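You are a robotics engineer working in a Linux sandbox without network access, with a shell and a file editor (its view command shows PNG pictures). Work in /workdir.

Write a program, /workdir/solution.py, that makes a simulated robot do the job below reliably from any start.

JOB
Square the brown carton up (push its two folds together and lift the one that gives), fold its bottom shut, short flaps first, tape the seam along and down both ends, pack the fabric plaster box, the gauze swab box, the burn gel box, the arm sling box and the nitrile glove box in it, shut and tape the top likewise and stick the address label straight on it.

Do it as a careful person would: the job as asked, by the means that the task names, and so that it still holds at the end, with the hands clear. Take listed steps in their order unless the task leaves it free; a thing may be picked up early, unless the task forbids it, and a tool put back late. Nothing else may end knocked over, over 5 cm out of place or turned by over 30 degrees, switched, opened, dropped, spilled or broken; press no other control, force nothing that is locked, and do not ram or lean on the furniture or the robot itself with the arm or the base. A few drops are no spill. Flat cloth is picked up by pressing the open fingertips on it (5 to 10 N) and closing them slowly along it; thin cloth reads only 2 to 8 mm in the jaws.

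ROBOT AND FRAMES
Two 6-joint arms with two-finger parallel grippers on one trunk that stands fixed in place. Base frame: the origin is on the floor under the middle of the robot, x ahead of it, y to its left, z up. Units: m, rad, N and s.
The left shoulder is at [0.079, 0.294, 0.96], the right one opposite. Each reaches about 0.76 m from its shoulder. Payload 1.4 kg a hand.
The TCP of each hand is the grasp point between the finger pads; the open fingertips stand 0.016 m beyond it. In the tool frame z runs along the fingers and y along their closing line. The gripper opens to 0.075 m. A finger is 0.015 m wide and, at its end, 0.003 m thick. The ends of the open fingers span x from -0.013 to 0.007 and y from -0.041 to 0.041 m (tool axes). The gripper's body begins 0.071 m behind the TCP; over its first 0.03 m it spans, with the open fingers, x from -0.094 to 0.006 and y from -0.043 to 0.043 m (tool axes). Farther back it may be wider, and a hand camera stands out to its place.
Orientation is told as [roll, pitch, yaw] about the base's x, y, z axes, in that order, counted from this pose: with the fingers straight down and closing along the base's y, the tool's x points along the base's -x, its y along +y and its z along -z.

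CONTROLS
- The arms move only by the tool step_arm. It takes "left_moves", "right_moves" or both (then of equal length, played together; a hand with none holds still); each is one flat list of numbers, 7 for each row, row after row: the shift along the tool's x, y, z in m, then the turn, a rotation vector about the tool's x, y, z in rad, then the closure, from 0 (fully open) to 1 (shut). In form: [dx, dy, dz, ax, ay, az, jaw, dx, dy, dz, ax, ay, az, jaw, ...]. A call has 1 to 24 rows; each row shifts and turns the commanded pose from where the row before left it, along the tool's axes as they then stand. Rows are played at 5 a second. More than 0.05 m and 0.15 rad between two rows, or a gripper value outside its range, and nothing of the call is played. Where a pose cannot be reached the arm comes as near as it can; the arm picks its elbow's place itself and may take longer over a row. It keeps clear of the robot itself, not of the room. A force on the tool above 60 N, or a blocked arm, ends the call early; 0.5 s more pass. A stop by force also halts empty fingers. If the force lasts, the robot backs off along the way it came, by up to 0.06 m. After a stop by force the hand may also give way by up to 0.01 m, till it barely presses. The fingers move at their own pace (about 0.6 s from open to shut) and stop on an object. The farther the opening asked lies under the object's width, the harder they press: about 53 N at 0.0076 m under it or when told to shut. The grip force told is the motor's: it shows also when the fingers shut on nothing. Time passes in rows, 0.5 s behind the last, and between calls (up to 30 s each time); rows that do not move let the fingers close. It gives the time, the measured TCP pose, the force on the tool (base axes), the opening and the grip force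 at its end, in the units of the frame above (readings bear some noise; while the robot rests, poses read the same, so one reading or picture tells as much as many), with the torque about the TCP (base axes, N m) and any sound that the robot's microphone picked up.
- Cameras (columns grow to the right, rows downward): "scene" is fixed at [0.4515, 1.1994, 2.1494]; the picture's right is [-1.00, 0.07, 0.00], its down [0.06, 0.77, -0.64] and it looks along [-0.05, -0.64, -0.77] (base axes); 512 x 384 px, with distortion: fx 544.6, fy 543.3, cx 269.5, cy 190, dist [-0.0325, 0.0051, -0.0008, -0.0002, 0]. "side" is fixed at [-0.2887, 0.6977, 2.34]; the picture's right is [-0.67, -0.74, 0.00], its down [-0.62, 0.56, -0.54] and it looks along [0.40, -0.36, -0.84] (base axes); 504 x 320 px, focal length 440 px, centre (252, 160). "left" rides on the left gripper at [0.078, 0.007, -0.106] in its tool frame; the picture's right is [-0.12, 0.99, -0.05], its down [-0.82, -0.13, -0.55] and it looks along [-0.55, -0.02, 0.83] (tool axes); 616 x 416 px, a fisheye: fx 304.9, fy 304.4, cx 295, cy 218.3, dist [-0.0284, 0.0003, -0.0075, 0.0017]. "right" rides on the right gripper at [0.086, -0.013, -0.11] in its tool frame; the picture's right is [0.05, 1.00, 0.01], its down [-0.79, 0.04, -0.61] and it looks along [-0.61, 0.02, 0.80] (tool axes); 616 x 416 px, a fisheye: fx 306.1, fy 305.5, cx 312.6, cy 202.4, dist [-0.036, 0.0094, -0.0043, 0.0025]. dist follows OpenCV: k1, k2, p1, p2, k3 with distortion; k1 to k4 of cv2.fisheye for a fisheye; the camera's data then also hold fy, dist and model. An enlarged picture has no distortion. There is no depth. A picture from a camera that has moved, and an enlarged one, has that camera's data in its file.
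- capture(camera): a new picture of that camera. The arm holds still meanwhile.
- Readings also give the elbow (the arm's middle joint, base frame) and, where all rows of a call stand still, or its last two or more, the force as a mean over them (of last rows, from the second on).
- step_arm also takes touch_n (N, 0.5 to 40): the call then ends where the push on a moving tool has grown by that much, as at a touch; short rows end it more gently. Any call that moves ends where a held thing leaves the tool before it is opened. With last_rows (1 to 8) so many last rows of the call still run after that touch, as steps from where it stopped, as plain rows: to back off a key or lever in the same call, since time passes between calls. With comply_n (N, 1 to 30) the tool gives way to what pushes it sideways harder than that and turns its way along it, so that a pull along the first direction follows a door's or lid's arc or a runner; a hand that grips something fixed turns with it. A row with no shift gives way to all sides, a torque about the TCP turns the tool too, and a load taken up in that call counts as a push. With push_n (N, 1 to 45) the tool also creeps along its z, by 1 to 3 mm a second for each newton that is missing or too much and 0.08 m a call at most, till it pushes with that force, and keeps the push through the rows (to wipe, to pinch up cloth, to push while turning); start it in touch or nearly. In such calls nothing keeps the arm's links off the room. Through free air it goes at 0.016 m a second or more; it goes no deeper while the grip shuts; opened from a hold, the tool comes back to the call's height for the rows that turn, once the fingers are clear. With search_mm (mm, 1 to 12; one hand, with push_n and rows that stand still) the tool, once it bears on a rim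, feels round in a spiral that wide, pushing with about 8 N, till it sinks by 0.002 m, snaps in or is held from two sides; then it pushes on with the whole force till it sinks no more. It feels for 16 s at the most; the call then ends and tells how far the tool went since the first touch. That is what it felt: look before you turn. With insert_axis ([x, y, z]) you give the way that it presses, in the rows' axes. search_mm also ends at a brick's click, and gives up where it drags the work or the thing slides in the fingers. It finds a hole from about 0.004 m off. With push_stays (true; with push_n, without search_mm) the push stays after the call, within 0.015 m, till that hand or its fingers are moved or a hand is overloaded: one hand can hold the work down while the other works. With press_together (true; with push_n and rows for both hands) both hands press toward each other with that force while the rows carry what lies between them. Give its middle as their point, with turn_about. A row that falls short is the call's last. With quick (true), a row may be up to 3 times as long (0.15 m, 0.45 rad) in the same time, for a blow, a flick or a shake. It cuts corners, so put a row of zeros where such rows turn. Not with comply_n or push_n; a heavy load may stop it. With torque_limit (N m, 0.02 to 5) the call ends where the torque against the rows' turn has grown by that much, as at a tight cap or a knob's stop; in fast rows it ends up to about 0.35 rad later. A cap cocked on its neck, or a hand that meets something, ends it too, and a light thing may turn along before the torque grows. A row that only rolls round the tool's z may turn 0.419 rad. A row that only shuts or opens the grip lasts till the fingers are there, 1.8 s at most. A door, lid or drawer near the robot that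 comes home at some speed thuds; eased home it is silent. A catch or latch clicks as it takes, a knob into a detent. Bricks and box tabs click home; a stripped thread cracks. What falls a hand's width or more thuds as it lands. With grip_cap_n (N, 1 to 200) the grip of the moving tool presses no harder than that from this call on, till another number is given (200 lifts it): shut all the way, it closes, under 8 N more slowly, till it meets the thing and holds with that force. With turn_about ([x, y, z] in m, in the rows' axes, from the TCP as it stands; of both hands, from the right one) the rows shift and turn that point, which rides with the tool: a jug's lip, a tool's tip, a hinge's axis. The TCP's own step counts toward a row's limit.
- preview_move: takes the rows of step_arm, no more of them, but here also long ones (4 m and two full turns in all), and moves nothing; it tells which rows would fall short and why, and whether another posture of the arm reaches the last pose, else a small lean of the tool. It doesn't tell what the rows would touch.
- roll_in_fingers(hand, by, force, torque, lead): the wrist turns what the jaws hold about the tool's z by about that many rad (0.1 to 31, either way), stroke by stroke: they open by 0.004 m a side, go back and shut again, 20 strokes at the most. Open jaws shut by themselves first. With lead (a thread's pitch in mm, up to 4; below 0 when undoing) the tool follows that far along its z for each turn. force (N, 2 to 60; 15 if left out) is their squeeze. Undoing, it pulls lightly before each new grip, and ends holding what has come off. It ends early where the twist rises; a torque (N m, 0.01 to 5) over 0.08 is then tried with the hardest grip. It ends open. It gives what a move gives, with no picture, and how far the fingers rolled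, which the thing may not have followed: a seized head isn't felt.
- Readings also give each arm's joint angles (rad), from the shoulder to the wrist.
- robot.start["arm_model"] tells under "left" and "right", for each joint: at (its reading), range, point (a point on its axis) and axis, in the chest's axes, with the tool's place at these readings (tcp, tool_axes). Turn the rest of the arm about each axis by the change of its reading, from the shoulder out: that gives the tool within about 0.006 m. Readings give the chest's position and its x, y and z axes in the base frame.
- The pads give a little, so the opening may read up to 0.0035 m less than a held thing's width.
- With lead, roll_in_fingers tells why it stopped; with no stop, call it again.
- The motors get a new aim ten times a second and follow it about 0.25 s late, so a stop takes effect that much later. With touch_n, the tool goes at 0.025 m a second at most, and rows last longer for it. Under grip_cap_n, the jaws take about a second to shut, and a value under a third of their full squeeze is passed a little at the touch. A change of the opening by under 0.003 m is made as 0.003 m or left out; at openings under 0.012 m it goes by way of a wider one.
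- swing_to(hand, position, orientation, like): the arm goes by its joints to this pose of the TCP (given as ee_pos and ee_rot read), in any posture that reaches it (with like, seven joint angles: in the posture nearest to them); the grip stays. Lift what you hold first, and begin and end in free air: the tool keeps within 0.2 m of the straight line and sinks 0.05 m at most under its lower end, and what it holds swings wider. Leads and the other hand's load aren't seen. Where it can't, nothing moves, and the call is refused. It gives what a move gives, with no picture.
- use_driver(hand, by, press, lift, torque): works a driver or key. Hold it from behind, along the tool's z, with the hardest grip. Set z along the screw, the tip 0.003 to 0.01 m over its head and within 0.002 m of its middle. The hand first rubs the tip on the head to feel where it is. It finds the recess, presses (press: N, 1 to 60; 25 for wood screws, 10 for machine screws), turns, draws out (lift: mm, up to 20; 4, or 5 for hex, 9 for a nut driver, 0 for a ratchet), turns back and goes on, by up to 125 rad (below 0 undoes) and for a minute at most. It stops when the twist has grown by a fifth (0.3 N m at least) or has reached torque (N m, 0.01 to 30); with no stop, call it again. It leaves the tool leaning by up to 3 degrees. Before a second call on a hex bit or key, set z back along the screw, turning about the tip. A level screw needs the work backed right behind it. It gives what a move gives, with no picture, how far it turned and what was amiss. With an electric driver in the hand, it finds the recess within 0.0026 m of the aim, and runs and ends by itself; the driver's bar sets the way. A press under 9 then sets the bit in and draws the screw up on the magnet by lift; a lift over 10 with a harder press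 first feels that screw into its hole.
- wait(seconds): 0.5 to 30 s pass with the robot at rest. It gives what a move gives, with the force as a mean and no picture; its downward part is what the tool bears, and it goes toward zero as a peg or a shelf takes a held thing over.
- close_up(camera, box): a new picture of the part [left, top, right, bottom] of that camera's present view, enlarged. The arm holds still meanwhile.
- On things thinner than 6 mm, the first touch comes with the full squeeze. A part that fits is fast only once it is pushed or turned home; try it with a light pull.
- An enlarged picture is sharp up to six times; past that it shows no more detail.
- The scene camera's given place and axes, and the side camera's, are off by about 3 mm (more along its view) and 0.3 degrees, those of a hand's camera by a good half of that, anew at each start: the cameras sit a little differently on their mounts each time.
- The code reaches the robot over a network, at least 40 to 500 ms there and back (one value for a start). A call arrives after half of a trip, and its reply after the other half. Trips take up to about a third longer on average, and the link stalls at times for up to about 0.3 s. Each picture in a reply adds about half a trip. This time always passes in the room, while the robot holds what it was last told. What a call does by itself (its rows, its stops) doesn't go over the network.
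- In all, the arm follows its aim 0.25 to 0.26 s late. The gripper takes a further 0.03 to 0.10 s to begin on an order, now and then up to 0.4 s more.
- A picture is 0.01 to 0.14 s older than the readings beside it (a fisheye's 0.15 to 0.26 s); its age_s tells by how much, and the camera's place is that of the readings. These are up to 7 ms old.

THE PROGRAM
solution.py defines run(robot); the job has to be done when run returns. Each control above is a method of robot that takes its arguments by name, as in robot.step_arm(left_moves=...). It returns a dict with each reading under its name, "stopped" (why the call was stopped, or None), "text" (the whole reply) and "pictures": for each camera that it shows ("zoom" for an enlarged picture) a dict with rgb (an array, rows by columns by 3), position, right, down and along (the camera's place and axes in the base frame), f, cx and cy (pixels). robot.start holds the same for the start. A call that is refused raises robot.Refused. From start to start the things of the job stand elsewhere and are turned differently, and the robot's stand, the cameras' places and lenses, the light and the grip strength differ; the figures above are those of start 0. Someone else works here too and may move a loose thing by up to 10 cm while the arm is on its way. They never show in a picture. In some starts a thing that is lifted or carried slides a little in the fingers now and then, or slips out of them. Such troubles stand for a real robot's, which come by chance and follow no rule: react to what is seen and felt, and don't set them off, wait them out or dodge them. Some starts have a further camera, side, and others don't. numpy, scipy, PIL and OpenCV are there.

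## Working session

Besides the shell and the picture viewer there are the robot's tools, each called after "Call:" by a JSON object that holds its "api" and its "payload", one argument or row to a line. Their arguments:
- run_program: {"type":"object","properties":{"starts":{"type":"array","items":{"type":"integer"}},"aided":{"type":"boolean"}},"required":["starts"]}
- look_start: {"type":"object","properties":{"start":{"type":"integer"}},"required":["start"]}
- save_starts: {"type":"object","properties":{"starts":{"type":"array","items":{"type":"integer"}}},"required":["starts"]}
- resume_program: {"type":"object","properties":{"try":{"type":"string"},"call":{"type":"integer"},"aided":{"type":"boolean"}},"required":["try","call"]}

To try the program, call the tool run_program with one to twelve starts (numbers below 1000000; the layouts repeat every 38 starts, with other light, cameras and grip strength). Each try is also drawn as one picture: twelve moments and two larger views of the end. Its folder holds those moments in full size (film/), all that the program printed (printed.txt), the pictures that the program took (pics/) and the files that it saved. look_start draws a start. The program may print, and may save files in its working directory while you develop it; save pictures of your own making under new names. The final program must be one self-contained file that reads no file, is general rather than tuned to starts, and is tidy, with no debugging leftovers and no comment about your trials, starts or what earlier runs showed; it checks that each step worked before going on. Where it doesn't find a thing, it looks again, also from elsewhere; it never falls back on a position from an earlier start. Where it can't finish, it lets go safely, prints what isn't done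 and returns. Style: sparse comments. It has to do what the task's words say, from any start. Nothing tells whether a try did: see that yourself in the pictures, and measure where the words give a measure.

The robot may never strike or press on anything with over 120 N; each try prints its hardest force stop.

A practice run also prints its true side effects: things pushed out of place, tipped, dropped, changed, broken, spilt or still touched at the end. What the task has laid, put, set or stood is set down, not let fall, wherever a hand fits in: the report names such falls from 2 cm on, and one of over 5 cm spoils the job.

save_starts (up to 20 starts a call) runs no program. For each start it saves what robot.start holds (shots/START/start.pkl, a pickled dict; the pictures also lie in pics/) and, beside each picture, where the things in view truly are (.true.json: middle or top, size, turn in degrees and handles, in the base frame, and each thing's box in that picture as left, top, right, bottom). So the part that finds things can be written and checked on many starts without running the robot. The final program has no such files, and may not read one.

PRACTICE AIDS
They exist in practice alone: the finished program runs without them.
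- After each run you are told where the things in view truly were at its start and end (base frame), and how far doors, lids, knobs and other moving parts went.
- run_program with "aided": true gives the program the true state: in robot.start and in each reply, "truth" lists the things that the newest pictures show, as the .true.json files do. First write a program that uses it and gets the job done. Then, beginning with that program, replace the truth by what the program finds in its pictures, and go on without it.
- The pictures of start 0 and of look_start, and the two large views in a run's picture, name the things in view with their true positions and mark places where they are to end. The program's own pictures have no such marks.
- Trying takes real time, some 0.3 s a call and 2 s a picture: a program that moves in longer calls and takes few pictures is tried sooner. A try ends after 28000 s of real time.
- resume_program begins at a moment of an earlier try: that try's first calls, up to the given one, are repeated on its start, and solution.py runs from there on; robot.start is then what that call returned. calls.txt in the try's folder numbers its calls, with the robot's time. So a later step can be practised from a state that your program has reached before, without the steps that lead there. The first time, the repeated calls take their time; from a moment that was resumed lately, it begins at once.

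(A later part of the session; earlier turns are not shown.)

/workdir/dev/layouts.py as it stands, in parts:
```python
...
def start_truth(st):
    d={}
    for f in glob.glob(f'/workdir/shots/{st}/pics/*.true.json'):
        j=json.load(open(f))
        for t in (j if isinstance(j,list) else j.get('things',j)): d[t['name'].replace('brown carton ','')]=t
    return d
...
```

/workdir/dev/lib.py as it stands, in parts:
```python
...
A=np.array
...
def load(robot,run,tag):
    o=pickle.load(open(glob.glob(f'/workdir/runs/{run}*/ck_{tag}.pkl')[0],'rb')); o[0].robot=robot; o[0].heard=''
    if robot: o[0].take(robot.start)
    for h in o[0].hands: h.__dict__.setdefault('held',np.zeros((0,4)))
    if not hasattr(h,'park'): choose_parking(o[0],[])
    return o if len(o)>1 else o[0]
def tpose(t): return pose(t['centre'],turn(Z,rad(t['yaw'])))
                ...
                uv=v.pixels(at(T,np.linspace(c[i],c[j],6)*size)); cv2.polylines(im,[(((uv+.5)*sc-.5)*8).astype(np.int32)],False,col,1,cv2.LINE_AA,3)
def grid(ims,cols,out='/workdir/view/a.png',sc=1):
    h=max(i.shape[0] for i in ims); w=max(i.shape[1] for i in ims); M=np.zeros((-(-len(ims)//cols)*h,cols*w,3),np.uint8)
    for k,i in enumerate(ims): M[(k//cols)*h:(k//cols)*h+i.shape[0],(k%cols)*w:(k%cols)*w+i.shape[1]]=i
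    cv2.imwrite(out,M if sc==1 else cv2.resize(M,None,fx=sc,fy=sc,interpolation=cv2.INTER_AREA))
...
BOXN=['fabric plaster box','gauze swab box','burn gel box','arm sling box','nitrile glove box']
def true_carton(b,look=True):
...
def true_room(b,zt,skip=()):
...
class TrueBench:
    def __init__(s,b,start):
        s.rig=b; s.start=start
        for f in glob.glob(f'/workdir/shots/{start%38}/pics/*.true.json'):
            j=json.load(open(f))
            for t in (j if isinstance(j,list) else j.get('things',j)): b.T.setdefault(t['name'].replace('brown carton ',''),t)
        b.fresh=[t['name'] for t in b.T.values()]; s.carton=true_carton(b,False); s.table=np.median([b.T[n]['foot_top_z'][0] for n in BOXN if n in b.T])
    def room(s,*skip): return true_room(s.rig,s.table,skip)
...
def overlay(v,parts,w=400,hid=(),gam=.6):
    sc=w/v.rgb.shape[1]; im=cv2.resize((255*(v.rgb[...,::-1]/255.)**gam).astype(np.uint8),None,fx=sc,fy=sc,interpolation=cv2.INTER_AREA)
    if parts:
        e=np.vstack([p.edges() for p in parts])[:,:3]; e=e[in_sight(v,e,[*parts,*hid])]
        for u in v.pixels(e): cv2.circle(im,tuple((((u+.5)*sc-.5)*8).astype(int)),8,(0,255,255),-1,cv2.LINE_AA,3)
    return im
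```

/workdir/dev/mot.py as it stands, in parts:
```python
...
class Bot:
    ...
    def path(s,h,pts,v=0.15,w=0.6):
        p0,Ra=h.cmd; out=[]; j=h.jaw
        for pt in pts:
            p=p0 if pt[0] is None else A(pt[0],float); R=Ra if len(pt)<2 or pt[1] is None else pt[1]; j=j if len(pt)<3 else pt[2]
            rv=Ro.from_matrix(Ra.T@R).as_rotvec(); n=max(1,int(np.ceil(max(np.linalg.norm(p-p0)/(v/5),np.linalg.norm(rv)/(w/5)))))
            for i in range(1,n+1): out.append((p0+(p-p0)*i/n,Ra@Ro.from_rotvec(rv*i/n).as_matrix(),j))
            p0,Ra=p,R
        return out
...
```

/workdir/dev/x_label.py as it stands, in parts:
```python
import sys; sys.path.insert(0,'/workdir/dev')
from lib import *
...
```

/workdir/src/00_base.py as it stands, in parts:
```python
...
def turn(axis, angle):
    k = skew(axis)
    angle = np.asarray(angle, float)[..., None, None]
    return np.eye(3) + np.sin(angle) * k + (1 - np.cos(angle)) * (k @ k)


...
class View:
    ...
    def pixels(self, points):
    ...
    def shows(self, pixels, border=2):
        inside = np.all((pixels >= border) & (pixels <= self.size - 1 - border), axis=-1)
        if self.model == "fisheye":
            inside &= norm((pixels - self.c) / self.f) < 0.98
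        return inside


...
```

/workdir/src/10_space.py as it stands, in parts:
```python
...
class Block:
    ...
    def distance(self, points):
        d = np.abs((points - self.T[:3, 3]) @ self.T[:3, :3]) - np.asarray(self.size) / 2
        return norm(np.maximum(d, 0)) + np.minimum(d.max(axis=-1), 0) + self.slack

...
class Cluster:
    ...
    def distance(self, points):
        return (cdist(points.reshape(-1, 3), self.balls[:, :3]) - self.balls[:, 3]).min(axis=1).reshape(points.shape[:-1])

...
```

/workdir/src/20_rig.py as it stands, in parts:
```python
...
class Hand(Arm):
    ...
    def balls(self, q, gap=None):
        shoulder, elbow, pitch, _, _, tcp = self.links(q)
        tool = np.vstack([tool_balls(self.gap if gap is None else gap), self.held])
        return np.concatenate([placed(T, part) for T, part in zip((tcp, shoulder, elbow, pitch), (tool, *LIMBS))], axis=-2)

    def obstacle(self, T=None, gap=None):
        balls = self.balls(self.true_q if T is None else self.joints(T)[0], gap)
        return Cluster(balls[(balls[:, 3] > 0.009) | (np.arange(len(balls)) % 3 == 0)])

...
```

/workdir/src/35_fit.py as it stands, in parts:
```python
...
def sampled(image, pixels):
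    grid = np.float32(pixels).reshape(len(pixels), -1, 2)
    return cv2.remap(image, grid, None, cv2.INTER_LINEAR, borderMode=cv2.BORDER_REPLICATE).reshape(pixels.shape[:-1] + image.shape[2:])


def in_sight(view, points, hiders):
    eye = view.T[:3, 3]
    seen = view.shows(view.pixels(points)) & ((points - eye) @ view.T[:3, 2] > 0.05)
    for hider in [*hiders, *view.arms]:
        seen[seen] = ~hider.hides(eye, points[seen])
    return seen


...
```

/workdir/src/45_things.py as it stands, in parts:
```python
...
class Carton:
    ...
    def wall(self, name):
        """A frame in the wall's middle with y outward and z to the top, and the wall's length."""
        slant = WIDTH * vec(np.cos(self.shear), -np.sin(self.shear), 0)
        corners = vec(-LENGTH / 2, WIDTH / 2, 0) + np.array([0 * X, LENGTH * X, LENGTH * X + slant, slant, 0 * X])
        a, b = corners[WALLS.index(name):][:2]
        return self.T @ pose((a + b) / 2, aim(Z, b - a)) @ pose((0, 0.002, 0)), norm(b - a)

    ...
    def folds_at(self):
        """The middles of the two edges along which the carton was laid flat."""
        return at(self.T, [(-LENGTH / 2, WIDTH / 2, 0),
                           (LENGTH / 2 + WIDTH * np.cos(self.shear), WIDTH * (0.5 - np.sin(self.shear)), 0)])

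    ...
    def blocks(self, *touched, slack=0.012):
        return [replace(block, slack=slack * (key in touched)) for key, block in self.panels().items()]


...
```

Call:
{"api": "run_program", "payload": {
  "starts": [5,9,16,18,22,27,31,34],
  "aided": true
}}

```text
start 5: the program ran to its end; ended at 69 s after 66 calls; force stops 0; side effects: none; picture: runs/081_start5/film.png
truly, at the start (base frame, m): brown carton middle [0.34, 0.115, 0.743], turned -87.0 degrees; fabric plaster box middle [0.282, 0.278, 0.753], turned -79.0 degrees; brown carton inside top [0.295, 0.113, 0.82], turned -87.0 degrees; gauze swab box middle [0.27, 0.375, 0.759], turned 160.0 degrees; burn gel box middle [0.428, 0.427, 0.755], turned 177.0 degrees; arm sling box middle [0.329, -0.408, 0.755], turned 79.0 degrees; nitrile glove box middle [0.424, -0.453, 0.756], turned 149.0 degrees; address label middle [0.48, 0.331, 0.816], turned -84.0 degrees; brown carton left wall middle [0.338, 0.15, 0.749], turned to 2.0 degrees (shut 90.0, open 0.0); brown carton left bottom flap middle [0.253, 0.146, 0.749], turned to 0.0 degrees (shut 90.0, open 0.0); brown carton left top flap middle [0.423, 0.154, 0.749], turned to 0.0 degrees (shut 90.0, open 0.0); brown carton front bottom flap middle [0.251, 0.111, 0.743], turned to 0.0 degrees (shut 90.0, open 0.0); brown carton front top flap middle [0.429, 0.119, 0.743], turned to 0.0 degrees (shut 90.0, open 0.0); red tape gun middle [0.449, -0.278, 0.77], turned 0.0 degrees; label feeder middle [0.515, 0.335, 0.779], turned -84.0 degrees; brown carton back wall middle [0.347, -0.035, 0.752], turned to 178.0 degrees (shut 90.0, open 0.0)
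truly, at the end (base frame, m): brown carton middle [0.34, 0.115, 0.743], turned -87.0 degrees; fabric plaster box middle [0.282, 0.278, 0.753], turned -79.0 degrees; brown carton inside top [0.295, 0.113, 0.82], turned -87.0 degrees; gauze swab box middle [0.27, 0.375, 0.759], turned 160.0 degrees; burn gel box middle [0.428, 0.427, 0.755], turned 177.0 degrees; arm sling box middle [0.329, -0.408, 0.755], turned 79.0 degrees; nitrile glove box middle [0.424, -0.453, 0.756], turned 149.0 degrees; address label middle [0.48, 0.331, 0.816], turned -84.0 degrees; red tape gun middle [0.449, -0.278, 0.77], turned 0.0 degrees; brown carton right bottom flap middle [0.264, -0.074, 0.745], turned to -0.0 degrees (shut 90.0, open 0.0); brown carton back bottom flap middle [0.258, -0.039, 0.752], turned to 0.0 degrees (shut 90.0, open 0.0); brown carton right wall middle [0.348, -0.07, 0.745], turned to 2.0 degrees (shut 90.0, open 0.0); brown carton back wall middle [0.347, -0.035, 0.752], turned to 178.0 degrees (shut 90.0, open 0.0); brown carton back top flap middle [0.436, -0.031, 0.752], turned to 0.0 degrees (shut 90.0, open 0.0)
truly, parts that move: brown carton left wall turns from 90 (shut) to 0 (open) degrees: 2 at the start, 2 to 2 on the way, 2 at the end; brown carton left bottom flap turns from 90 (shut) to 0 (open) degrees: 0 at the start, 0 to 0 on the way, 0 at the end; brown carton left top flap turns from 90 (shut) to 0 (open) degrees: 0 at the start, 0 to 0 on the way, 0 at the end; brown carton front bottom flap turns from 90 (shut) to 0 (open) degrees: 0 at the start, 0 to 0 on the way, 0 at the end; brown carton front top flap turns from 90 (shut) to 0 (open) degrees: 0 at the start, 0 to 0 on the way, 0 at the end; brown carton back wall turns from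 90 (shut) to 0 (open) degrees: 178 at the start, 178 to 178 on the way, 178 at the end; brown carton right bottom flap turns from 90 (shut) to 0 (open) degrees: -0 at the start, -0 to -0 on the way, -0 at the end; brown carton right wall turns from 90 (shut) to 0 (open) degrees: 2 at the start, 2 to 2 on the way, 2 at the end
CK cal 081_start5 call 66
483 8

start 9: the program ran to its end; ended at 75 s after 66 calls; force stops 0; side effects: none; picture: runs/081_start9/film.png
truly, at the start (base frame, m): fabric plaster box middle [0.479, 0.33, 0.762], turned 124.0 degrees; brown carton inside top [0.303, 0.027, 0.828], turned -85.0 degrees; gauze swab box middle [0.313, 0.26, 0.768], turned 78.0 degrees; burn gel box middle [0.404, -0.518, 0.764], turned 91.0 degrees; arm sling box middle [0.313, 0.385, 0.764], turned 152.0 degrees; nitrile glove box middle [0.246, -0.513, 0.765], turned 6.0 degrees; address label middle [0.593, 0.217, 0.824], turned -95.0 degrees; brown carton left wall middle [0.344, 0.066, 0.758], turned to 2.0 degrees (shut 90.0, open 0.0); brown carton left bottom flap middle [0.259, 0.058, 0.758], turned to 0.0 degrees (shut 90.0, open 0.0); red tape gun middle [0.384, -0.306, 0.778], turned -31.0 degrees; brown carton front bottom flap middle [0.259, 0.023, 0.752], turned to 0.0 degrees (shut 90.0, open 0.0); brown carton left top flap middle [0.428, 0.074, 0.758], turned to 0.0 degrees (shut 90.0, open 0.0); brown carton front top flap middle [0.435, 0.039, 0.752], turned to 0.0 degrees (shut 90.0, open 0.0); brown carton back wall middle [0.361, -0.118, 0.76], turned to 178.0 degrees (shut 90.0, open 0.0); brown carton back bottom flap middle [0.273, -0.126, 0.76], turned to 0.1 degrees (shut 90.0, open 0.0); brown carton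 back top flap middle [0.449, -0.11, 0.76], turned to 0.0 degrees (shut 90.0, open 0.0)
truly, at the end (base frame, m): brown carton middle [0.347, 0.031, 0.752], turned -85.0 degrees; fabric plaster box middle [0.479, 0.33, 0.762], turned 124.0 degrees; brown carton inside top [0.303, 0.027, 0.828], turned -85.0 degrees; gauze swab box middle [0.313, 0.26, 0.768], turned 78.0 degrees; burn gel box middle [0.404, -0.518, 0.764], turned 91.0 degrees; arm sling box middle [0.313, 0.385, 0.764], turned 152.0 degrees; nitrile glove box middle [0.246, -0.513, 0.765], turned 6.0 degrees; address label middle [0.593, 0.217, 0.824], turned -95.0 degrees; red tape gun middle [0.384, -0.306, 0.778], turned -31.0 degrees; brown carton back bottom flap middle [0.273, -0.126, 0.76], turned to 0.1 degrees (shut 90.0, open 0.0); brown carton back wall middle [0.361, -0.118, 0.76], turned to 178.0 degrees (shut 90.0, open 0.0); brown carton back top flap middle [0.449, -0.11, 0.76], turned to 0.0 degrees (shut 90.0, open 0.0); brown carton front bottom flap middle [0.259, 0.023, 0.752], turned to 0.0 degrees (shut 90.0, open 0.0)
truly, parts that move: brown carton left wall turns from 90 (shut) to 0 (open) degrees: 2 at the start, 2 to 2 on the way, 2 at the end; brown carton left bottom flap turns from 90 (shut) to 0 (open) degrees: 0 at the start, 0 to 0 on the way, 0 at the end; brown carton front bottom flap turns from 90 (shut) to 0 (open) degrees: 0 at the start, 0 to 0 on the way, 0 at the end; brown carton left top flap turns from 90 (shut) to 0 (open) degrees: 0 at the start, 0 to 0 on the way, 0 at the end; brown carton front top flap turns from 90 (shut) to 0 (open) degrees: 0 at the start, 0 to 0 on the way, 0 at the end; brown carton back wall turns from 90 (shut) to 0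 (open) degrees: 178 at the start, 178 to 178 on the way, 178 at the end; brown carton back bottom flap turns from 90 (shut) to 0 (open) degrees: 0.1 at the start, 0.1 to 0.1 on the way, 0.1 at the end; brown carton back top flap turns from 90 (shut) to 0 (open) degrees: 0 at the start, 0 to 0 on the way, 0 at the end
CK cal 081_start9 call 66
384 9

start 16: the program ran to its end; ended at 54 s after 66 calls; force stops 0; side effects: none; picture: runs/081_start16/film.png
truly, at the start (base frame, m): brown carton middle [0.454, 0.234, 0.751], turned -91.0 degrees; fabric plaster box middle [0.422, 0.451, 0.762], turned 105.0 degrees; brown carton inside top [0.409, 0.235, 0.828], turned -91.0 degrees; gauze swab box middle [0.509, -0.316, 0.768], turned 16.0 degrees; burn gel box middle [0.378, 0.527, 0.764], turned 10.0 degrees; arm sling box middle [0.653, -0.346, 0.764], turned -113.0 degrees; nitrile glove box middle [0.313, 0.445, 0.765], turned 93.0 degrees; address label middle [0.574, 0.424, 0.824], turned -109.0 degrees; brown carton back bottom flap middle [0.362, 0.086, 0.76], turned to 0.0 degrees (shut 90.0, open 0.0); brown carton back wall middle [0.451, 0.084, 0.76], turned to 178.0 degrees (shut 90.0, open 0.0); brown carton front bottom flap middle [0.365, 0.236, 0.751], turned to 0.0 degrees (shut 90.0, open 0.0); brown carton left bottom flap middle [0.369, 0.271, 0.757], turned to 0.0 degrees (shut 90.0, open 0.0); brown carton back top flap middle [0.54, 0.083, 0.76], turned to 0.0 degrees (shut 90.0, open 0.0); brown carton left wall middle [0.454, 0.269, 0.757], turned to 2.0 degrees (shut 90.0, open 0.0); red tape gun middle [0.492, -0.16, 0.778], turned -1.0 degrees; brown carton front top flap middle [0.543, 0.233, 0.751],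 turned to 0.0 degrees (shut 90.0, open 0.0)
truly, at the end (base frame, m): brown carton middle [0.454, 0.234, 0.751], turned -91.0 degrees; fabric plaster box middle [0.422, 0.451, 0.762], turned 105.0 degrees; brown carton inside top [0.409, 0.235, 0.828], turned -91.0 degrees; gauze swab box middle [0.509, -0.316, 0.768], turned 16.0 degrees; burn gel box middle [0.378, 0.527, 0.764], turned 10.0 degrees; arm sling box middle [0.653, -0.346, 0.764], turned -113.0 degrees; nitrile glove box middle [0.313, 0.445, 0.765], turned 93.0 degrees; address label middle [0.574, 0.424, 0.824], turned -109.0 degrees; brown carton left bottom flap middle [0.369, 0.271, 0.757], turned to 0.0 degrees (shut 90.0, open 0.0); red tape gun middle [0.492, -0.16, 0.778], turned -1.0 degrees; brown carton front bottom flap middle [0.365, 0.236, 0.751], turned to 0.0 degrees (shut 90.0, open 0.0); brown carton left wall middle [0.454, 0.269, 0.757], turned to 2.0 degrees (shut 90.0, open 0.0)
truly, parts that move: brown carton back bottom flap turns from 90 (shut) to 0 (open) degrees: 0 at the start, 0 to 0 on the way, 0 at the end; brown carton back wall turns from 90 (shut) to 0 (open) degrees: 178 at the start, 178 to 178 on the way, 178 at the end; brown carton front bottom flap turns from 90 (shut) to 0 (open) degrees: 0 at the start, 0 to 0 on the way, 0 at the end; brown carton left bottom flap turns from 90 (shut) to 0 (open) degrees: 0 at the start, 0 to 0 on the way, 0 at the end; brown carton back top flap turns from 90 (shut) to 0 (open) degrees: 0 at the start, 0 to 0 on the way, 0 at the end; brown carton left wall turns from 90 (shut) to 0 (open) degrees: 2 at the start, 2 to 2 on the way, 2 at the end; brown carton front top flap turns from 90 (shut) to 0 (open) degrees: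 0 at the start, 0 to 0 on the way, 0 at the end; brown carton left top flap turns from 90 (shut) to 0 (open) degrees: 0 at the start, 0 to 0 on the way, 0 at the end
CK cal 081_start16 call 66
404 7

start 18: the program ran to its end; ended at 72 s after 66 calls; force stops 0; side effects: none; picture: runs/081_start18/film.png
truly, at the start (base frame, m): brown carton middle [0.392, 0.218, 0.747], turned -71.0 degrees; fabric plaster box middle [0.274, 0.37, 0.757], turned -168.0 degrees; brown carton inside top [0.35, 0.203, 0.823], turned -71.0 degrees; gauze swab box middle [0.685, -0.18, 0.763], turned 3.0 degrees; burn gel box middle [0.318, 0.488, 0.759], turned 90.0 degrees; arm sling box middle [0.524, -0.27, 0.759], turned -15.0 degrees; nitrile glove box middle [0.25, 0.49, 0.76], turned -78.0 degrees; address label middle [0.501, 0.555, 0.82], turned -49.0 degrees; brown carton back bottom flap middle [0.357, 0.047, 0.756], turned to 0.0 degrees (shut 90.0, open 0.0); brown carton back wall middle [0.441, 0.077, 0.756], turned to 178.0 degrees (shut 90.0, open 0.0); brown carton front bottom flap middle [0.308, 0.189, 0.747], turned to 0.0 degrees (shut 90.0, open 0.0); brown carton left bottom flap middle [0.3, 0.223, 0.753], turned to 0.0 degrees (shut 90.0, open 0.0); brown carton left wall middle [0.38, 0.251, 0.753], turned to 2.0 degrees (shut 90.0, open 0.0); label feeder middle [0.527, 0.578, 0.782], turned -49.0 degrees; brown carton left top flap middle [0.461, 0.279, 0.753], turned to 0.0 degrees (shut 90.0, open 0.0); brown carton back top flap middle [0.525, 0.106, 0.756], turned to 0.0 degrees (shut 90.0, open 0.0)
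truly, at the end (base frame, m): brown carton middle [0.392, 0.218, 0.747], turned -71.0 degrees; fabric plaster box middle [0.274, 0.37, 0.757], turned -168.0 degrees; brown carton inside top [0.35, 0.203, 0.823], turned -71.0 degrees; gauze swab box middle [0.685, -0.18, 0.763], turned 3.0 degrees; burn gel box middle [0.318, 0.488, 0.759], turned 90.0 degrees; arm sling box middle [0.524, -0.27, 0.759], turned -15.0 degrees; nitrile glove box middle [0.25, 0.49, 0.76], turned -78.0 degrees; address label middle [0.501, 0.555, 0.82], turned -49.0 degrees
truly, parts that move: brown carton back bottom flap turns from 90 (shut) to 0 (open) degrees: 0 at the start, 0 to 0 on the way, 0 at the end; brown carton back wall turns from 90 (shut) to 0 (open) degrees: 178 at the start, 178 to 178 on the way, 178 at the end; brown carton front bottom flap turns from 90 (shut) to 0 (open) degrees: 0 at the start, 0 to 0 on the way, 0 at the end; brown carton left bottom flap turns from 90 (shut) to 0 (open) degrees: 0 at the start, 0 to 0 on the way, 0 at the end; brown carton left wall turns from 90 (shut) to 0 (open) degrees: 2 at the start, 2 to 2 on the way, 2 at the end; brown carton left top flap turns from 90 (shut) to 0 (open) degrees: 0 at the start, 0 to 0 on the way, 0 at the end; brown carton back top flap turns from 90 (shut) to 0 (open) degrees: 0 at the start, 0 to 0 on the way, 0 at the end; brown carton front top flap turns from 90 (shut) to 0 (open) degrees: 0 at the start, 0 to 0 on the way, 0 at the end
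CK cal 081_start18 call 66
277 5

start 22: the program ran to its end; ended at 55 s after 66 calls; force stops 0; side effects: none; picture: runs/081_start22/film.png
truly, at the start (base frame, m): brown carton middle [0.374, -0.124, 0.74], turned -80.0 degrees; fabric plaster box middle [0.355, 0.177, 0.75], turned 96.0 degrees; brown carton inside top [0.33, -0.132, 0.817], turned -80.0 degrees; gauze swab box middle [0.529, -0.646, 0.756], turned 6.0 degrees; burn gel box middle [0.416, 0.137, 0.752], turned -87.0 degrees; arm sling box middle [0.274, -0.534, 0.752], turned -139.0 degrees; nitrile glove box middle [0.425, 0.265, 0.753], turned -35.0 degrees; address label middle [0.654, 0.164, 0.813], turned -92.0 degrees; brown carton back bottom flap middle [0.313, -0.287, 0.748], turned to 0.0 degrees (shut 90.0, open 0.0); brown carton back wall middle [0.4, -0.271, 0.748], turned to 178.0 degrees (shut 90.0, open 0.0); brown carton front bottom flap middle [0.286, -0.139, 0.74], turned to 0.0 degrees (shut 90.0, open 0.0); brown carton left bottom flap middle [0.284, -0.104, 0.747], turned to 0.0 degrees (shut 90.0, open 0.0); brown carton back top flap middle [0.488, -0.256, 0.748], turned to 0.0 degrees (shut 90.0, open 0.0); brown carton left wall middle [0.368, -0.089, 0.747], turned to 2.0 degrees (shut 90.0, open 0.0); red tape gun middle [0.423, -0.438, 0.767], turned -59.0 degrees; brown carton front top flap middle [0.461, -0.108, 0.74], turned to 0.0 degrees (shut 90.0, open 0.0)
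truly, at the end (base frame, m): brown carton middle [0.374, -0.124, 0.74], turned -80.0 degrees; fabric plaster box middle [0.355, 0.177, 0.75], turned 96.0 degrees; brown carton inside top [0.33, -0.132, 0.817], turned -80.0 degrees; gauze swab box middle [0.529, -0.646, 0.756], turned 6.0 degrees; burn gel box middle [0.416, 0.137, 0.752], turned -87.0 degrees; arm sling box middle [0.274, -0.534, 0.752], turned -139.0 degrees; nitrile glove box middle [0.425, 0.265, 0.753], turned -35.0 degrees; address label middle [0.654, 0.164, 0.813], turned -92.0 degrees; brown carton back bottom flap middle [0.313, -0.287, 0.748], turned to 0.0 degrees (shut 90.0, open 0.0); brown carton back wall middle [0.4, -0.271, 0.748], turned to 178.0 degrees (shut 90.0, open 0.0); brown carton front bottom flap middle [0.286, -0.139, 0.74], turned to 0.0 degrees (shut 90.0, open 0.0); brown carton left bottom flap middle [0.284, -0.104, 0.747], turned to 0.0 degrees (shut 90.0, open 0.0); red tape gun middle [0.423, -0.438, 0.767], turned -59.0 degrees; brown carton back top flap middle [0.488, -0.256, 0.748], turned to 0.0 degrees (shut 90.0, open 0.0); brown carton left wall middle [0.368, -0.089, 0.747], turned to 2.0 degrees (shut 90.0, open 0.0); brown carton front top flap middle [0.461, -0.108, 0.74], turned to 0.0 degrees (shut 90.0, open 0.0)
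truly, parts that move: brown carton back bottom flap turns from 90 (shut) to 0 (open) degrees: 0 at the start, 0 to 0 on the way, 0 at the end; brown carton back wall turns from 90 (shut) to 0 (open) degrees: 178 at the start, 178 to 178 on the way, 178 at the end; brown carton front bottom flap turns from 90 (shut) to 0 (open) degrees: 0 at the start, 0 to 0 on the way, 0 at the end; brown carton left bottom flap turns from 90 (shut) to 0 (open) degrees: 0 at the start, 0 to 0 on the way, 0 at the end; brown carton back top flap turns from 90 (shut) to 0 (open) degrees: 0 at the start, 0 to 0 on the way, 0 at the end; brown carton left wall turns from 90 (shut) to 0 (open) degrees: 2 at the start, 2 to 2 on the way, 2 at the end; brown carton front top flap turns from 90 (shut) to 0 (open) degrees: 0 at the start, 0 to 0 on the way, 0 at the end; brown carton left top flap turns from 90 (shut) to 0 (open) degrees: 0 at the start, 0 to 0 on the way, 0 at the end
CK cal 081_start22 call 66
479 9

start 27: the program ran to its end; ended at 54 s after 66 calls; force stops 0; side effects: none; picture: runs/081_start27/film.png
truly, at the start (base frame, m): brown carton middle [0.306, 0.167, 0.735], turned -62.0 degrees; fabric plaster box middle [0.248, 0.396, 0.745], turned 108.0 degrees; brown carton inside top [0.266, 0.145, 0.812], turned -62.0 degrees; gauze swab box middle [0.392, -0.362, 0.75], turned -14.0 degrees; burn gel box middle [0.222, 0.497, 0.747], turned -13.0 degrees; arm sling box middle [0.363, 0.45, 0.747], turned 52.0 degrees; nitrile glove box middle [0.647, -0.288, 0.748], turned -31.0 degrees; address label middle [0.488, 0.469, 0.808], turned -61.0 degrees; brown carton back bottom flap middle [0.297, -0.008, 0.743], turned to 0.1 degrees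 (shut 90.0, open 0.0); brown carton back wall middle [0.376, 0.034, 0.743], turned to 178.0 degrees (shut 90.0, open 0.0); brown carton front bottom flap middle [0.227, 0.125, 0.735], turned to 0.0 degrees (shut 90.0, open 0.0); brown carton left bottom flap middle [0.214, 0.158, 0.741], turned to 0.0 degrees (shut 90.0, open 0.0); brown carton back top flap middle [0.454, 0.076, 0.743], turned to 0.0 degrees (shut 90.0, open 0.0); brown carton left wall middle [0.289, 0.198, 0.742], turned to 2.0 degrees (shut 90.0, open 0.0); brown carton front top flap middle [0.384, 0.208, 0.735], turned to 0.0 degrees (shut 90.0, open 0.0); brown carton left top flap middle [0.364, 0.237, 0.742], turned to 0.0 degrees (shut 90.0, open 0.0)
truly, at the end (base frame, m): brown carton middle [0.306, 0.167, 0.735], turned -62.0 degrees; fabric plaster box middle [0.248, 0.396, 0.745], turned 108.0 degrees; brown carton inside top [0.266, 0.145, 0.812], turned -62.0 degrees; gauze swab box middle [0.392, -0.362, 0.75], turned -14.0 degrees; burn gel box middle [0.222, 0.497, 0.747], turned -13.0 degrees; arm sling box middle [0.363, 0.45, 0.747], turned 52.0 degrees; nitrile glove box middle [0.647, -0.288, 0.748], turned -31.0 degrees; address label middle [0.488, 0.469, 0.808], turned -61.0 degrees; red tape gun middle [0.468, -0.15, 0.762], turned -26.0 degrees; label feeder middle [0.519, 0.486, 0.77], turned -61.0 degrees; brown carton right bottom flap middle [0.317, -0.037, 0.737], turned to -0.0 degrees (shut 90.0, open 0.0); brown carton left top flap middle [0.364, 0.237, 0.742], turned to 0.0 degrees (shut 90.0, open 0.0); brown carton left wall middle [0.289, 0.198, 0.742], turned to 2.0 degrees (shut 90.0, open 0.0); brown carton back bottom flap middle [0.297, -0.008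, 0.743], turned to 0.1 degrees (shut 90.0, open 0.0); brown carton left bottom flap middle [0.214, 0.158, 0.741], turned to 0.0 degrees (shut 90.0, open 0.0); brown carton front top flap middle [0.384, 0.208, 0.735], turned to 0.0 degrees (shut 90.0, open 0.0)
truly, parts that move: brown carton back bottom flap turns from 90 (shut) to 0 (open) degrees: 0.1 at the start, 0.1 to 0.1 on the way, 0.1 at the end; brown carton back wall turns from 90 (shut) to 0 (open) degrees: 178 at the start, 178 to 178 on the way, 178 at the end; brown carton front bottom flap turns from 90 (shut) to 0 (open) degrees: 0 at the start, 0 to 0 on the way, 0 at the end; brown carton left bottom flap turns from 90 (shut) to 0 (open) degrees: 0 at the start, 0 to 0 on the way, 0 at the end; brown carton back top flap turns from 90 (shut) to 0 (open) degrees: 0 at the start, 0 to 0 on the way, 0 at the end; brown carton left wall turns from 90 (shut) to 0 (open) degrees: 2 at the start, 2 to 2 on the way, 2 at the end; brown carton front top flap turns from 90 (shut) to 0 (open) degrees: 0 at the start, 0 to 0 on the way, 0 at the end; brown carton left top flap turns from 90 (shut) to 0 (open) degrees: 0 at the start, 0 to 0 on the way, 0 at the end
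CK cal 081_start27 call 66
301 8

start 31: the program ran to its end; ended at 81 s after 66 calls; force stops 0; side effects: none; picture: runs/081_start31/film.png
truly, at the start (base frame, m): brown carton middle [0.48, 0.177, 0.752], turned -83.0 degrees; fabric plaster box middle [0.592, -0.289, 0.762], turned -1.0 degrees; brown carton inside top [0.436, 0.171, 0.828], turned -83.0 degrees; gauze swab box middle [0.469, 0.503, 0.768], turned -131.0 degrees; burn gel box middle [0.501, 0.318, 0.764], turned 4.0 degrees; arm sling box middle [0.37, 0.416, 0.764], turned -10.0 degrees; nitrile glove box middle [0.579, -0.37, 0.765], turned 35.0 degrees; address label middle [0.576, 0.435, 0.825], turned -83.0 degrees; brown carton back bottom flap middle [0.411, 0.017, 0.761], turned to 0.0 degrees (shut 90.0, open 0.0); brown carton front bottom flap middle [0.392, 0.166, 0.752], turned to 0.0 degrees (shut 90.0, open 0.0); brown carton back wall middle [0.499, 0.028, 0.761], turned to 178.0 degrees (shut 90.0, open 0.0); brown carton left bottom flap middle [0.392, 0.201, 0.758], turned to 0.0 degrees (shut 90.0, open 0.0); brown carton left wall middle [0.476, 0.212, 0.758], turned to 2.0 degrees (shut 90.0, open 0.0); red tape gun middle [0.544, -0.176, 0.779], turned 26.0 degrees; brown carton back top flap middle [0.587, 0.039, 0.761], turned to 0.0 degrees (shut 90.0, open 0.0); brown carton front top flap middle [0.569, 0.188, 0.752], turned to 0.0 degrees (shut 90.0, open 0.0)
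truly, at the end (base frame, m): brown carton middle [0.48, 0.177, 0.752], turned -83.0 degrees; fabric plaster box middle [0.592, -0.289, 0.762], turned -1.0 degrees; brown carton inside top [0.436, 0.171, 0.828], turned -83.0 degrees; gauze swab box middle [0.469, 0.503, 0.768], turned -131.0 degrees; burn gel box middle [0.501, 0.318, 0.764], turned 4.0 degrees; arm sling box middle [0.37, 0.416, 0.764], turned -10.0 degrees; nitrile glove box middle [0.579, -0.37, 0.765], turned 35.0 degrees; address label middle [0.576, 0.435, 0.825], turned -83.0 degrees; brown carton left bottom flap middle [0.392, 0.201, 0.758], turned to 0.0 degrees (shut 90.0, open 0.0); red tape gun middle [0.544, -0.176, 0.779], turned 26.0 degrees; brown carton right bottom flap middle [0.419, -0.017, 0.754], turned to -0.0 degrees (shut 90.0, open 0.0)
truly, parts that move: brown carton back bottom flap turns from 90 (shut) to 0 (open) degrees: 0 at the start, 0 to 0 on the way, 0 at the end; brown carton front bottom flap turns from 90 (shut) to 0 (open) degrees: 0 at the start, 0 to 0 on the way, 0 at the end; brown carton back wall turns from 90 (shut) to 0 (open) degrees: 178 at the start, 178 to 178 on the way, 178 at the end; brown carton left bottom flap turns from 90 (shut) to 0 (open) degrees: 0 at the start, 0 to 0 on the way, 0 at the end; brown carton left wall turns from 90 (shut) to 0 (open) degrees: 2 at the start, 2 to 2 on the way, 2 at the end; brown carton back top flap turns from 90 (shut) to 0 (open) degrees: 0 at the start, 0 to 0 on the way, 0 at the end; brown carton front top flap turns from 90 (shut) to 0 (open) degrees: 0 at the start, 0 to 0 on the way, 0 at the end; brown carton left top flap turns from 90 (shut) to 0 (open) degrees: 0 at the start, 0 to 0 on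 the way, 0 at the end
CK cal 081_start31 call 66
300 7

start 34: the program ran to its end; ended at 71 s after 66 calls; force stops 0; side effects: none; picture: runs/081_start34/film.png
truly, at the start (base frame, m): brown carton middle [0.406, 0.084, 0.736], turned -85.0 degrees; fabric plaster box middle [0.75, -0.346, 0.746], turned -9.0 degrees; brown carton inside top [0.362, 0.079, 0.812], turned -85.0 degrees; gauze swab box middle [0.455, -0.437, 0.751], turned -19.0 degrees; burn gel box middle [0.454, 0.268, 0.747], turned 48.0 degrees; arm sling box middle [0.394, 0.366, 0.747], turned 168.0 degrees; nitrile glove box middle [0.284, 0.417, 0.748], turned 6.0 degrees; address label middle [0.515, 0.399, 0.808], turned -84.0 degrees; brown carton back bottom flap middle [0.332, -0.074, 0.744], turned to 0.0 degrees (shut 90.0, open 0.0); brown carton front bottom flap middle [0.318, 0.075, 0.736], turned to 0.0 degrees (shut 90.0, open 0.0); brown carton back wall middle [0.42, -0.066, 0.744], turned to 178.0 degrees (shut 90.0, open 0.0); brown carton left wall middle [0.403, 0.118, 0.742], turned to 2.0 degrees (shut 90.0, open 0.0); brown carton left bottom flap middle [0.318, 0.111, 0.742], turned to 0.0 degrees (shut 90.0, open 0.0); brown carton left top flap middle [0.488, 0.126, 0.742], turned to 0.0 degrees (shut 90.0, open 0.0); label feeder middle [0.55, 0.402, 0.771], turned -84.0 degrees; brown carton front top flap middle [0.495, 0.092, 0.736], turned to 0.0 degrees (shut 90.0, open 0.0)
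truly, at the end (base frame, m): brown carton middle [0.406, 0.084, 0.736], turned -85.0 degrees; fabric plaster box middle [0.75, -0.346, 0.746], turned -9.0 degrees; brown carton inside top [0.362, 0.079, 0.812], turned -85.0 degrees; gauze swab box middle [0.455, -0.437, 0.751], turned -19.0 degrees; burn gel box middle [0.454, 0.268, 0.747], turned 48.0 degrees; arm sling box middle [0.394, 0.366, 0.747], turned 168.0 degrees; nitrile glove box middle [0.284, 0.417, 0.748], turned 6.0 degrees; address label middle [0.515, 0.399, 0.808], turned -84.0 degrees; brown carton right bottom flap middle [0.339, -0.109, 0.738], turned to -0.0 degrees (shut 90.0, open 0.0); brown carton back bottom flap middle [0.332, -0.074, 0.744], turned to 0.0 degrees (shut 90.0, open 0.0); red tape gun middle [0.507, -0.239, 0.762], turned -32.0 degrees; brown carton back wall middle [0.42, -0.066, 0.744], turned to 178.0 degrees (shut 90.0, open 0.0)
truly, parts that move: brown carton back bottom flap turns from 90 (shut) to 0 (open) degrees: 0 at the start, 0 to 0 on the way, 0 at the end; brown carton front bottom flap turns from 90 (shut) to 0 (open) degrees: 0 at the start, 0 to 0 on the way, 0 at the end; brown carton back wall turns from 90 (shut) to 0 (open) degrees: 178 at the start, 178 to 178 on the way, 178 at the end; brown carton left wall turns from 90 (shut) to 0 (open) degrees: 2 at the start, 2 to 2 on the way, 2 at the end; brown carton left bottom flap turns from 90 (shut) to 0 (open) degrees: 0 at the start, 0 to 0 on the way, 0 at the end; brown carton left top flap turns from 90 (shut) to 0 (open) degrees: 0 at the start, 0 to 0 on the way, 0 at the end; brown carton front top flap turns from 90 (shut) to 0 (open) degrees: 0 at the start, 0 to 0 on the way, 0 at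 the end; brown carton back top flap turns from 90 (shut) to 0 (open) degrees: 0 at the start, 0 to 0 on the way, 0 at the end
CK cal 081_start34 call 66
458 9
```

```bash
cd /workdir && cat > dev/data.py <<'E'
from lib import *
from layouts import start_truth
def surveys(pat='081*'):
    for d in sorted(glob.glob(f'/workdir/runs/{pat}/views.pkl')):
        d=os.path.dirname(d); st=int(d.split('start')[1]); b=load(None,os.path.basename(d)+'/..'*0,'cal') if 0 else pickle.load(open(d+'/ck_cal.pkl','rb'))[0]
        views,P=pickle.load(open(d+'/views.pkl','rb'))[:2]
        for h in b.hands: h.__dict__.setdefault('held',np.zeros((0,4)))
        if not hasattr(b.left,'park'):
            for h in b.hands: h.park=h.goal.T
        for v in views:
            if not hasattr(v,'arms'): v.arms=[h.obstacle(v.T@inv(h.mount) if v.name==h.name else h.park) for h in b.hands]
        b.T={**start_truth(st%38),**b.T}
        yield st,b,views,P
def all_surveys():
    for pat in ('031_start[0-4]','033_start30','081*'): yield from surveys(pat)
E
python3 - <<'E'
import sys; sys.path.insert(0,'/workdir/dev')
from data import *
ims={}; cols=dict(zip(BOXN+['card','handle','roll','hub','label','feeder','table','wall'],[(0,128,255),(90,90,90),(0,0,255),(160,160,0),(200,0,150),(60,100,140),(120,120,255),(0,200,230),(0,0,120),(0,200,0),(0,0,0),(255,0,0),(200,200,200)]))
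im=np.full((700,1300,3),255,np.uint8); casts=[]; S={}
for st,b,views,P in all_surveys():
    zt=np.median([b.T[n]['foot_top_z'][0] for n in BOXN]); room=true_room(b,zt); b.fresh=[t['name'] for t in b.T.values()]; c=true_carton(b,False)
    cast={}
    for v in views:
        if v.size[0]<700 and v.name not in cast:
            p=np.vstack([a.balls[a.balls[:,3]>.009,:3] for a in v.arms]); u=v.pixels(p); ok=v.shows(u)&((p-v.T[:3,3])@v.T[:3,2]>.03); cast[v.name]=np.median(sampled(v.tones,u[ok]),0); casts.append(cast[v.name])
    g=A(list(product(np.linspace(-.3,.3,5),np.linspace(-.3,.3,5),[.5])))
    pts={n:at(tpose(b.T[n]),g*b.T[n]['size']) for n in BOXN}; G=tpose(b.T['red tape gun'])
    pts.update(card=at(c.wall('back')[0],g[:,[0,2,1]]*(.2,.004,.3)),handle=at(G,HANDLE+g*(.1,.005,.034)),hub=at(G,ROLL+g*(.07,.07,.06)),roll=at(G,ROLL+.03*Z+turn(Z,np.arange(20)*.3)@X*.046),label=at(tpose(b.T['address label']),g*(.06,.09,.002)),feeder=at(tpose(b.T['address label']),g*(.1,.02,.002)+.07*Y))
    m=c.folds_at().mean(0); t=m+g*(1.4,.3,0); t[:,2]=zt+.001; pts['table']=t[np.min([o.distance(t) for o in room[1:]+c.blocks()],0)>.02]
    for v in views:
        for n,p in pts.items():
            ok=in_sight(v,p,room[1:])
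            if ok.mean()>.7:
                t=np.median(sampled(v.tones,v.pixels(p[ok])),0)-cast[v.name]*(0,1,1); S.setdefault(n,[]).append(t); cv2.circle(im,(int(650+t[1]*500),int(280-t[2]*500)),2,cols[n],-1)
for x in np.arange(-1.2,1.3,.2): cv2.putText(im,'%.1f'%x,(int(640+x*500),690),0,.4,0); cv2.putText(im,'%.1f'%x,(0,int(284-x*500)),0,.4,0)
for k,(n,cc) in enumerate(cols.items()): cv2.putText(im,n,(1100,20+16*k),0,.5,cc); print(n,np.percentile(S[n],[5,50,95],axis=0).T.round(2).tolist())
cv2.imwrite('view/a.png',im); print(np.mean(casts,0),np.std(casts,0),[v.size for v in views[:9]])
E
```

```text
fabric plaster box [[4.61, 4.99, 5.22], [0.23, 0.36, 0.46], [-0.67, -0.48, -0.28]]
gauze swab box [[5.03, 5.37, 5.53], [-0.05, -0.01, 0.03], [-0.07, -0.04, 0.01]]
burn gel box [[4.44, 4.77, 5.08], [0.42, 0.65, 0.89], [-0.25, -0.07, -0.01]]
arm sling box [[4.52, 4.84, 5.13], [-0.83, -0.64, -0.31], [-0.06, -0.0, 0.06]]
nitrile glove box [[4.53, 4.91, 5.13], [0.12, 0.22, 0.29], [0.25, 0.46, 0.58]]
card [[4.5, 4.82, 5.01], [0.16, 0.2, 0.26], [-0.38, -0.32, -0.26]]
handle [[4.1, 4.54, 4.75], [0.68, 0.88, 1.05], [-0.24, -0.07, 0.05]]
roll [[4.41, 4.68, 4.86], [0.31, 0.39, 0.45], [-0.84, -0.58, -0.34]]
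hub [[4.25, 4.5, 4.69], [0.81, 0.98, 1.11], [-0.27, -0.11, 0.03]]
label [[5.16, 5.39, 5.54], [-0.0, 0.03, 0.07], [-0.06, -0.03, 0.04]]
feeder [[4.19, 4.4, 4.64], [-0.06, -0.04, -0.01], [0.01, 0.04, 0.09]]
table [[4.25, 4.67, 5.11], [-0.02, 0.0, 0.03], [-0.05, 0.01, 0.04]]Traceback (most recent call last):
  File "<stdin>", line 21, in <module>
KeyError: 'wall'
```

View /workdir/view/a.png

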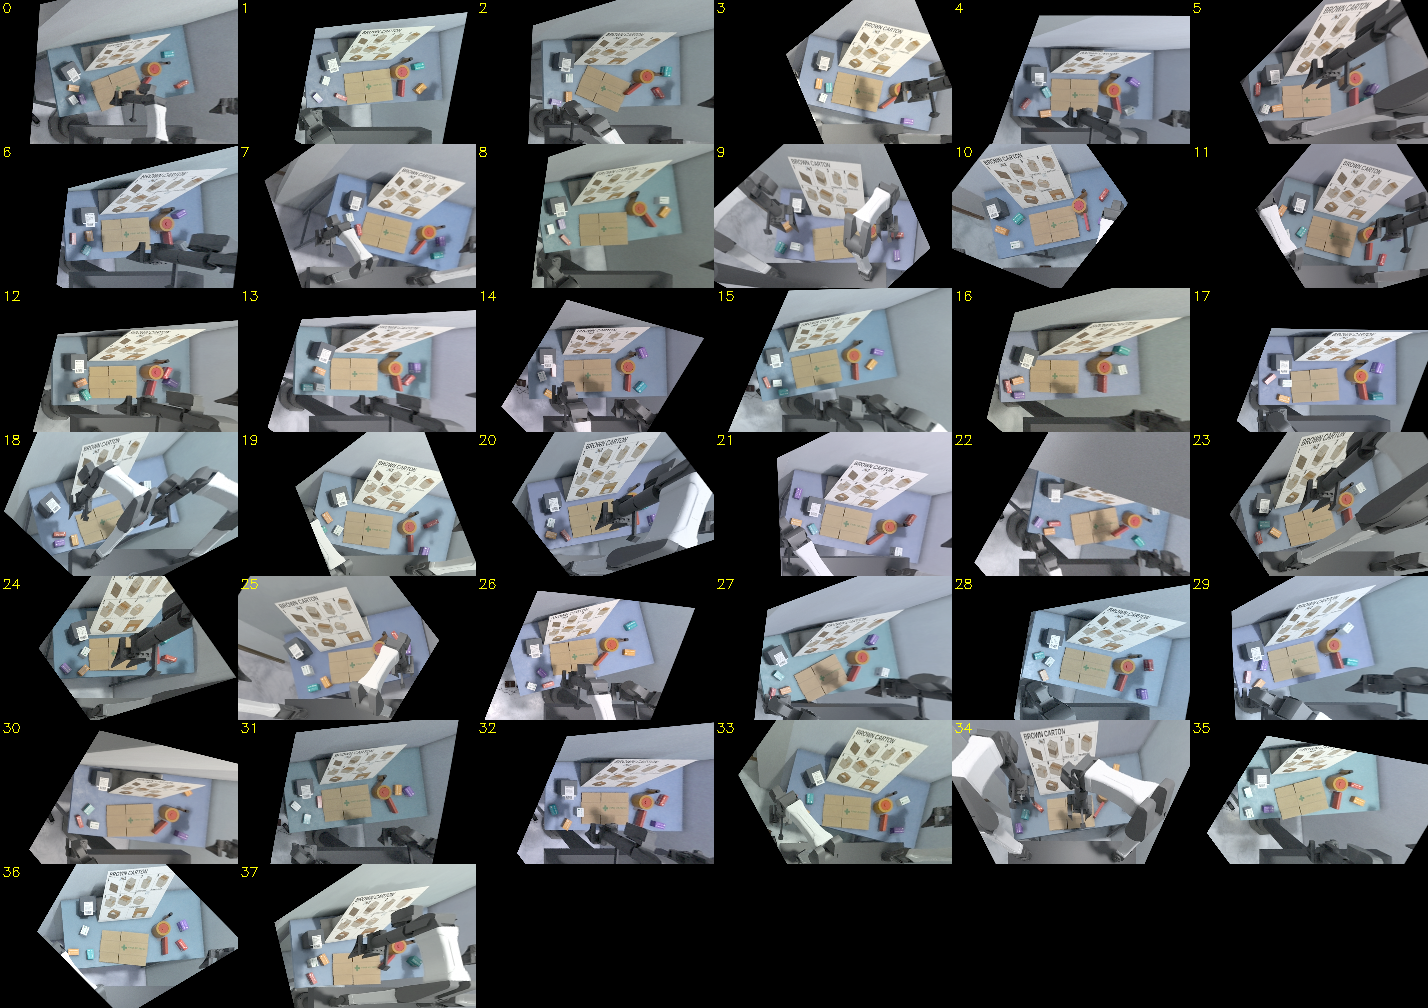

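```bash
cd /workdir && python3 - <<'E'
import sys; sys.path.insert(0,'/workdir/dev')
from data import *
casts=[]; ims=[]
for st,b,views,P in all_surveys():
    zt=np.median([b.T[n]['foot_top_z'][0] for n in BOXN]); room=true_room(b,zt); b.fresh=[t['name'] for t in b.T.values()]; c=true_carton(b,False)
    cast={}; S=[]
    for v in views:
        if v.size[0]<700 and v.name not in cast:
            p=np.vstack([a.balls[a.balls[:,3]>.009,:3] for a in v.arms]); u=v.pixels(p); ok=v.shows(u)&((p-v.T[:3,3])@v.T[:3,2]>.03); cast[v.name]=np.median(sampled(v.tones,u[ok]),0); casts.append(cast[v.name])
    g=A(list(product(np.linspace(-.3,.3,7),np.linspace(-.3,.3,15),[.5])))
    m=c.folds_at().mean(0); t=m+g*(.3,1.4,0); t[:,2]=zt+.001; p=t[np.min([o.distance(t) for o in room[1:]+c.blocks()],0)>.02]
    for v in views:
        ok=in_sight(v,p,room[1:])
        if ok.mean()>.4: S.append(np.median(sampled(v.tones,v.pixels(p[ok])),0)-cast[v.name]*(0,1,1))
    lf=b.T.get('carton leaflet')
    print(st,np.median(S,0).round(2),np.std(S,0).round(2),lf and (lf['size'],lf['yaw'],round(lf['centre'][2]-zt,3)),[mm(b.T[n]['size']).tolist() for n in BOXN], mm(b.T['red tape gun']['size']))
    if st in(5,27):
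        ims+=[overlay(views[k],room[1:]+c.blocks(),520) for k in(2,-18,-9)]
print(np.mean(casts,0),np.std(casts,0),[v.size for v in views[:5]]); grid(ims,3)
E
```

```text
0 [ 4.72 -0.26  0.1 ] [0.08 0.03 0.03] ([0.42, 0.193, 0.265], -80.0, np.float64(0.132)) [[81, 48, 25], [67, 51, 36], [90, 32, 29], [76, 49, 29], [76, 46, 30]] [307 125  58]
1 [ 4.89 -0.08  0.16] [0.05 0.02 0.01] None [[80, 47, 25], [66, 51, 36], [90, 32, 28], [76, 49, 28], [76, 45, 30]] [307 125  58]
2 [ 4.85 -0.13  0.11] [0.05 0.01 0.01] ([0.42, 0.193, 0.265], -90.0, np.float64(0.133)) [[83, 49, 25], [68, 53, 37], [93, 33, 29], [78, 51, 29], [78, 47, 31]] [307 125  58]
3 [ 5.02 -0.12  0.19] [0.08 0.01 0.02] ([0.42, 0.193, 0.265], -103.0, np.float64(0.133)) [[79, 46, 24], [65, 50, 35], [88, 32, 28], [74, 48, 28], [74, 45, 30]] [307 125  58]
4 [ 4.81 -0.09  0.14] [0.06 0.01 0.03] ([0.42, 0.193, 0.265], -91.0, np.float64(0.133)) [[84, 49, 26], [69, 53, 37], [93, 33, 29], [79, 51, 29], [79, 47, 31]] [307 125  58]
30 [ 4.92 -0.16  0.24] [0.13 0.03 0.03] ([0.42, 0.193, 0.265], -96.0, np.float64(0.132)) [[82, 48, 25], [67, 52, 36], [91, 33, 29], [77, 50, 29], [77, 46, 31]] [307 125  58]
16 [ 4.79 -0.05  0.17] [0.1  0.01 0.04] ([0.42, 0.193, 0.265], -86.0, np.float64(0.133)) [[84, 50, 26], [69, 53, 38], [94, 34, 30], [79, 52, 30], [79, 48, 32]] [307 125  58]
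18 [ 4.88 -0.13  0.15] [0.08 0.04 0.03] None [[82, 48, 25], [68, 52, 37], [92, 33, 29], [77, 50, 29], [77, 46, 31]] [307 125  58]
22 [ 4.95 -0.2   0.21] [0.07 0.03 0.02] None [[83, 49, 25], [68, 52, 37], [92, 33, 29], [78, 51, 29], [78, 47, 31]] [307 125  58]
27 [ 4.99 -0.28  0.04] [0.07 0.04 0.02] ([0.42, 0.193, 0.265], -79.0, np.float64(0.132)) [[80, 47, 24], [66, 51, 36], [89, 32, 28], [75, 49, 28], [75, 45, 30]] [307 125  58]
31 [ 4.67 -0.22  0.06] [0.09 0.03 0.03] None [[80, 47, 25], [66, 51, 36], [90, 32, 28], [75, 49, 28], [75, 45, 30]] [307 125  58]
34 [ 4.86 -0.15  0.12] [0.07 0.02 0.03] ([0.42, 0.193, 0.265], -81.0, np.float64(0.133)) [[79, 46, 24], [65, 50, 35], [88, 31, 28], [74, 48, 28], [74, 44, 30]] [307 125  58]
5 [ 4.73 -0.13  0.11] [0.11 0.05 0.02] ([0.42, 0.193, 0.265], -84.0, np.float64(0.133)) [[81, 47, 25], [66, 51, 36], [90, 32, 28], [76, 49, 28], [76, 46, 30]] [307 125  58]
9 [ 4.86 -0.07  0.22] [0.1  0.03 0.02] ([0.42, 0.193, 0.265], -96.0, np.float64(0.133)) [[85, 50, 26], [70, 54, 38], [95, 34, 30], [80, 52, 30], [80, 48, 32]] [307 125  58]
[ 3.793 -0.055  0.017] [0.317 0.044 0.038] [array([512., 384.]), array([512., 384.]), array([512., 384.]), array([512., 384.]), array([504., 320.])]
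```

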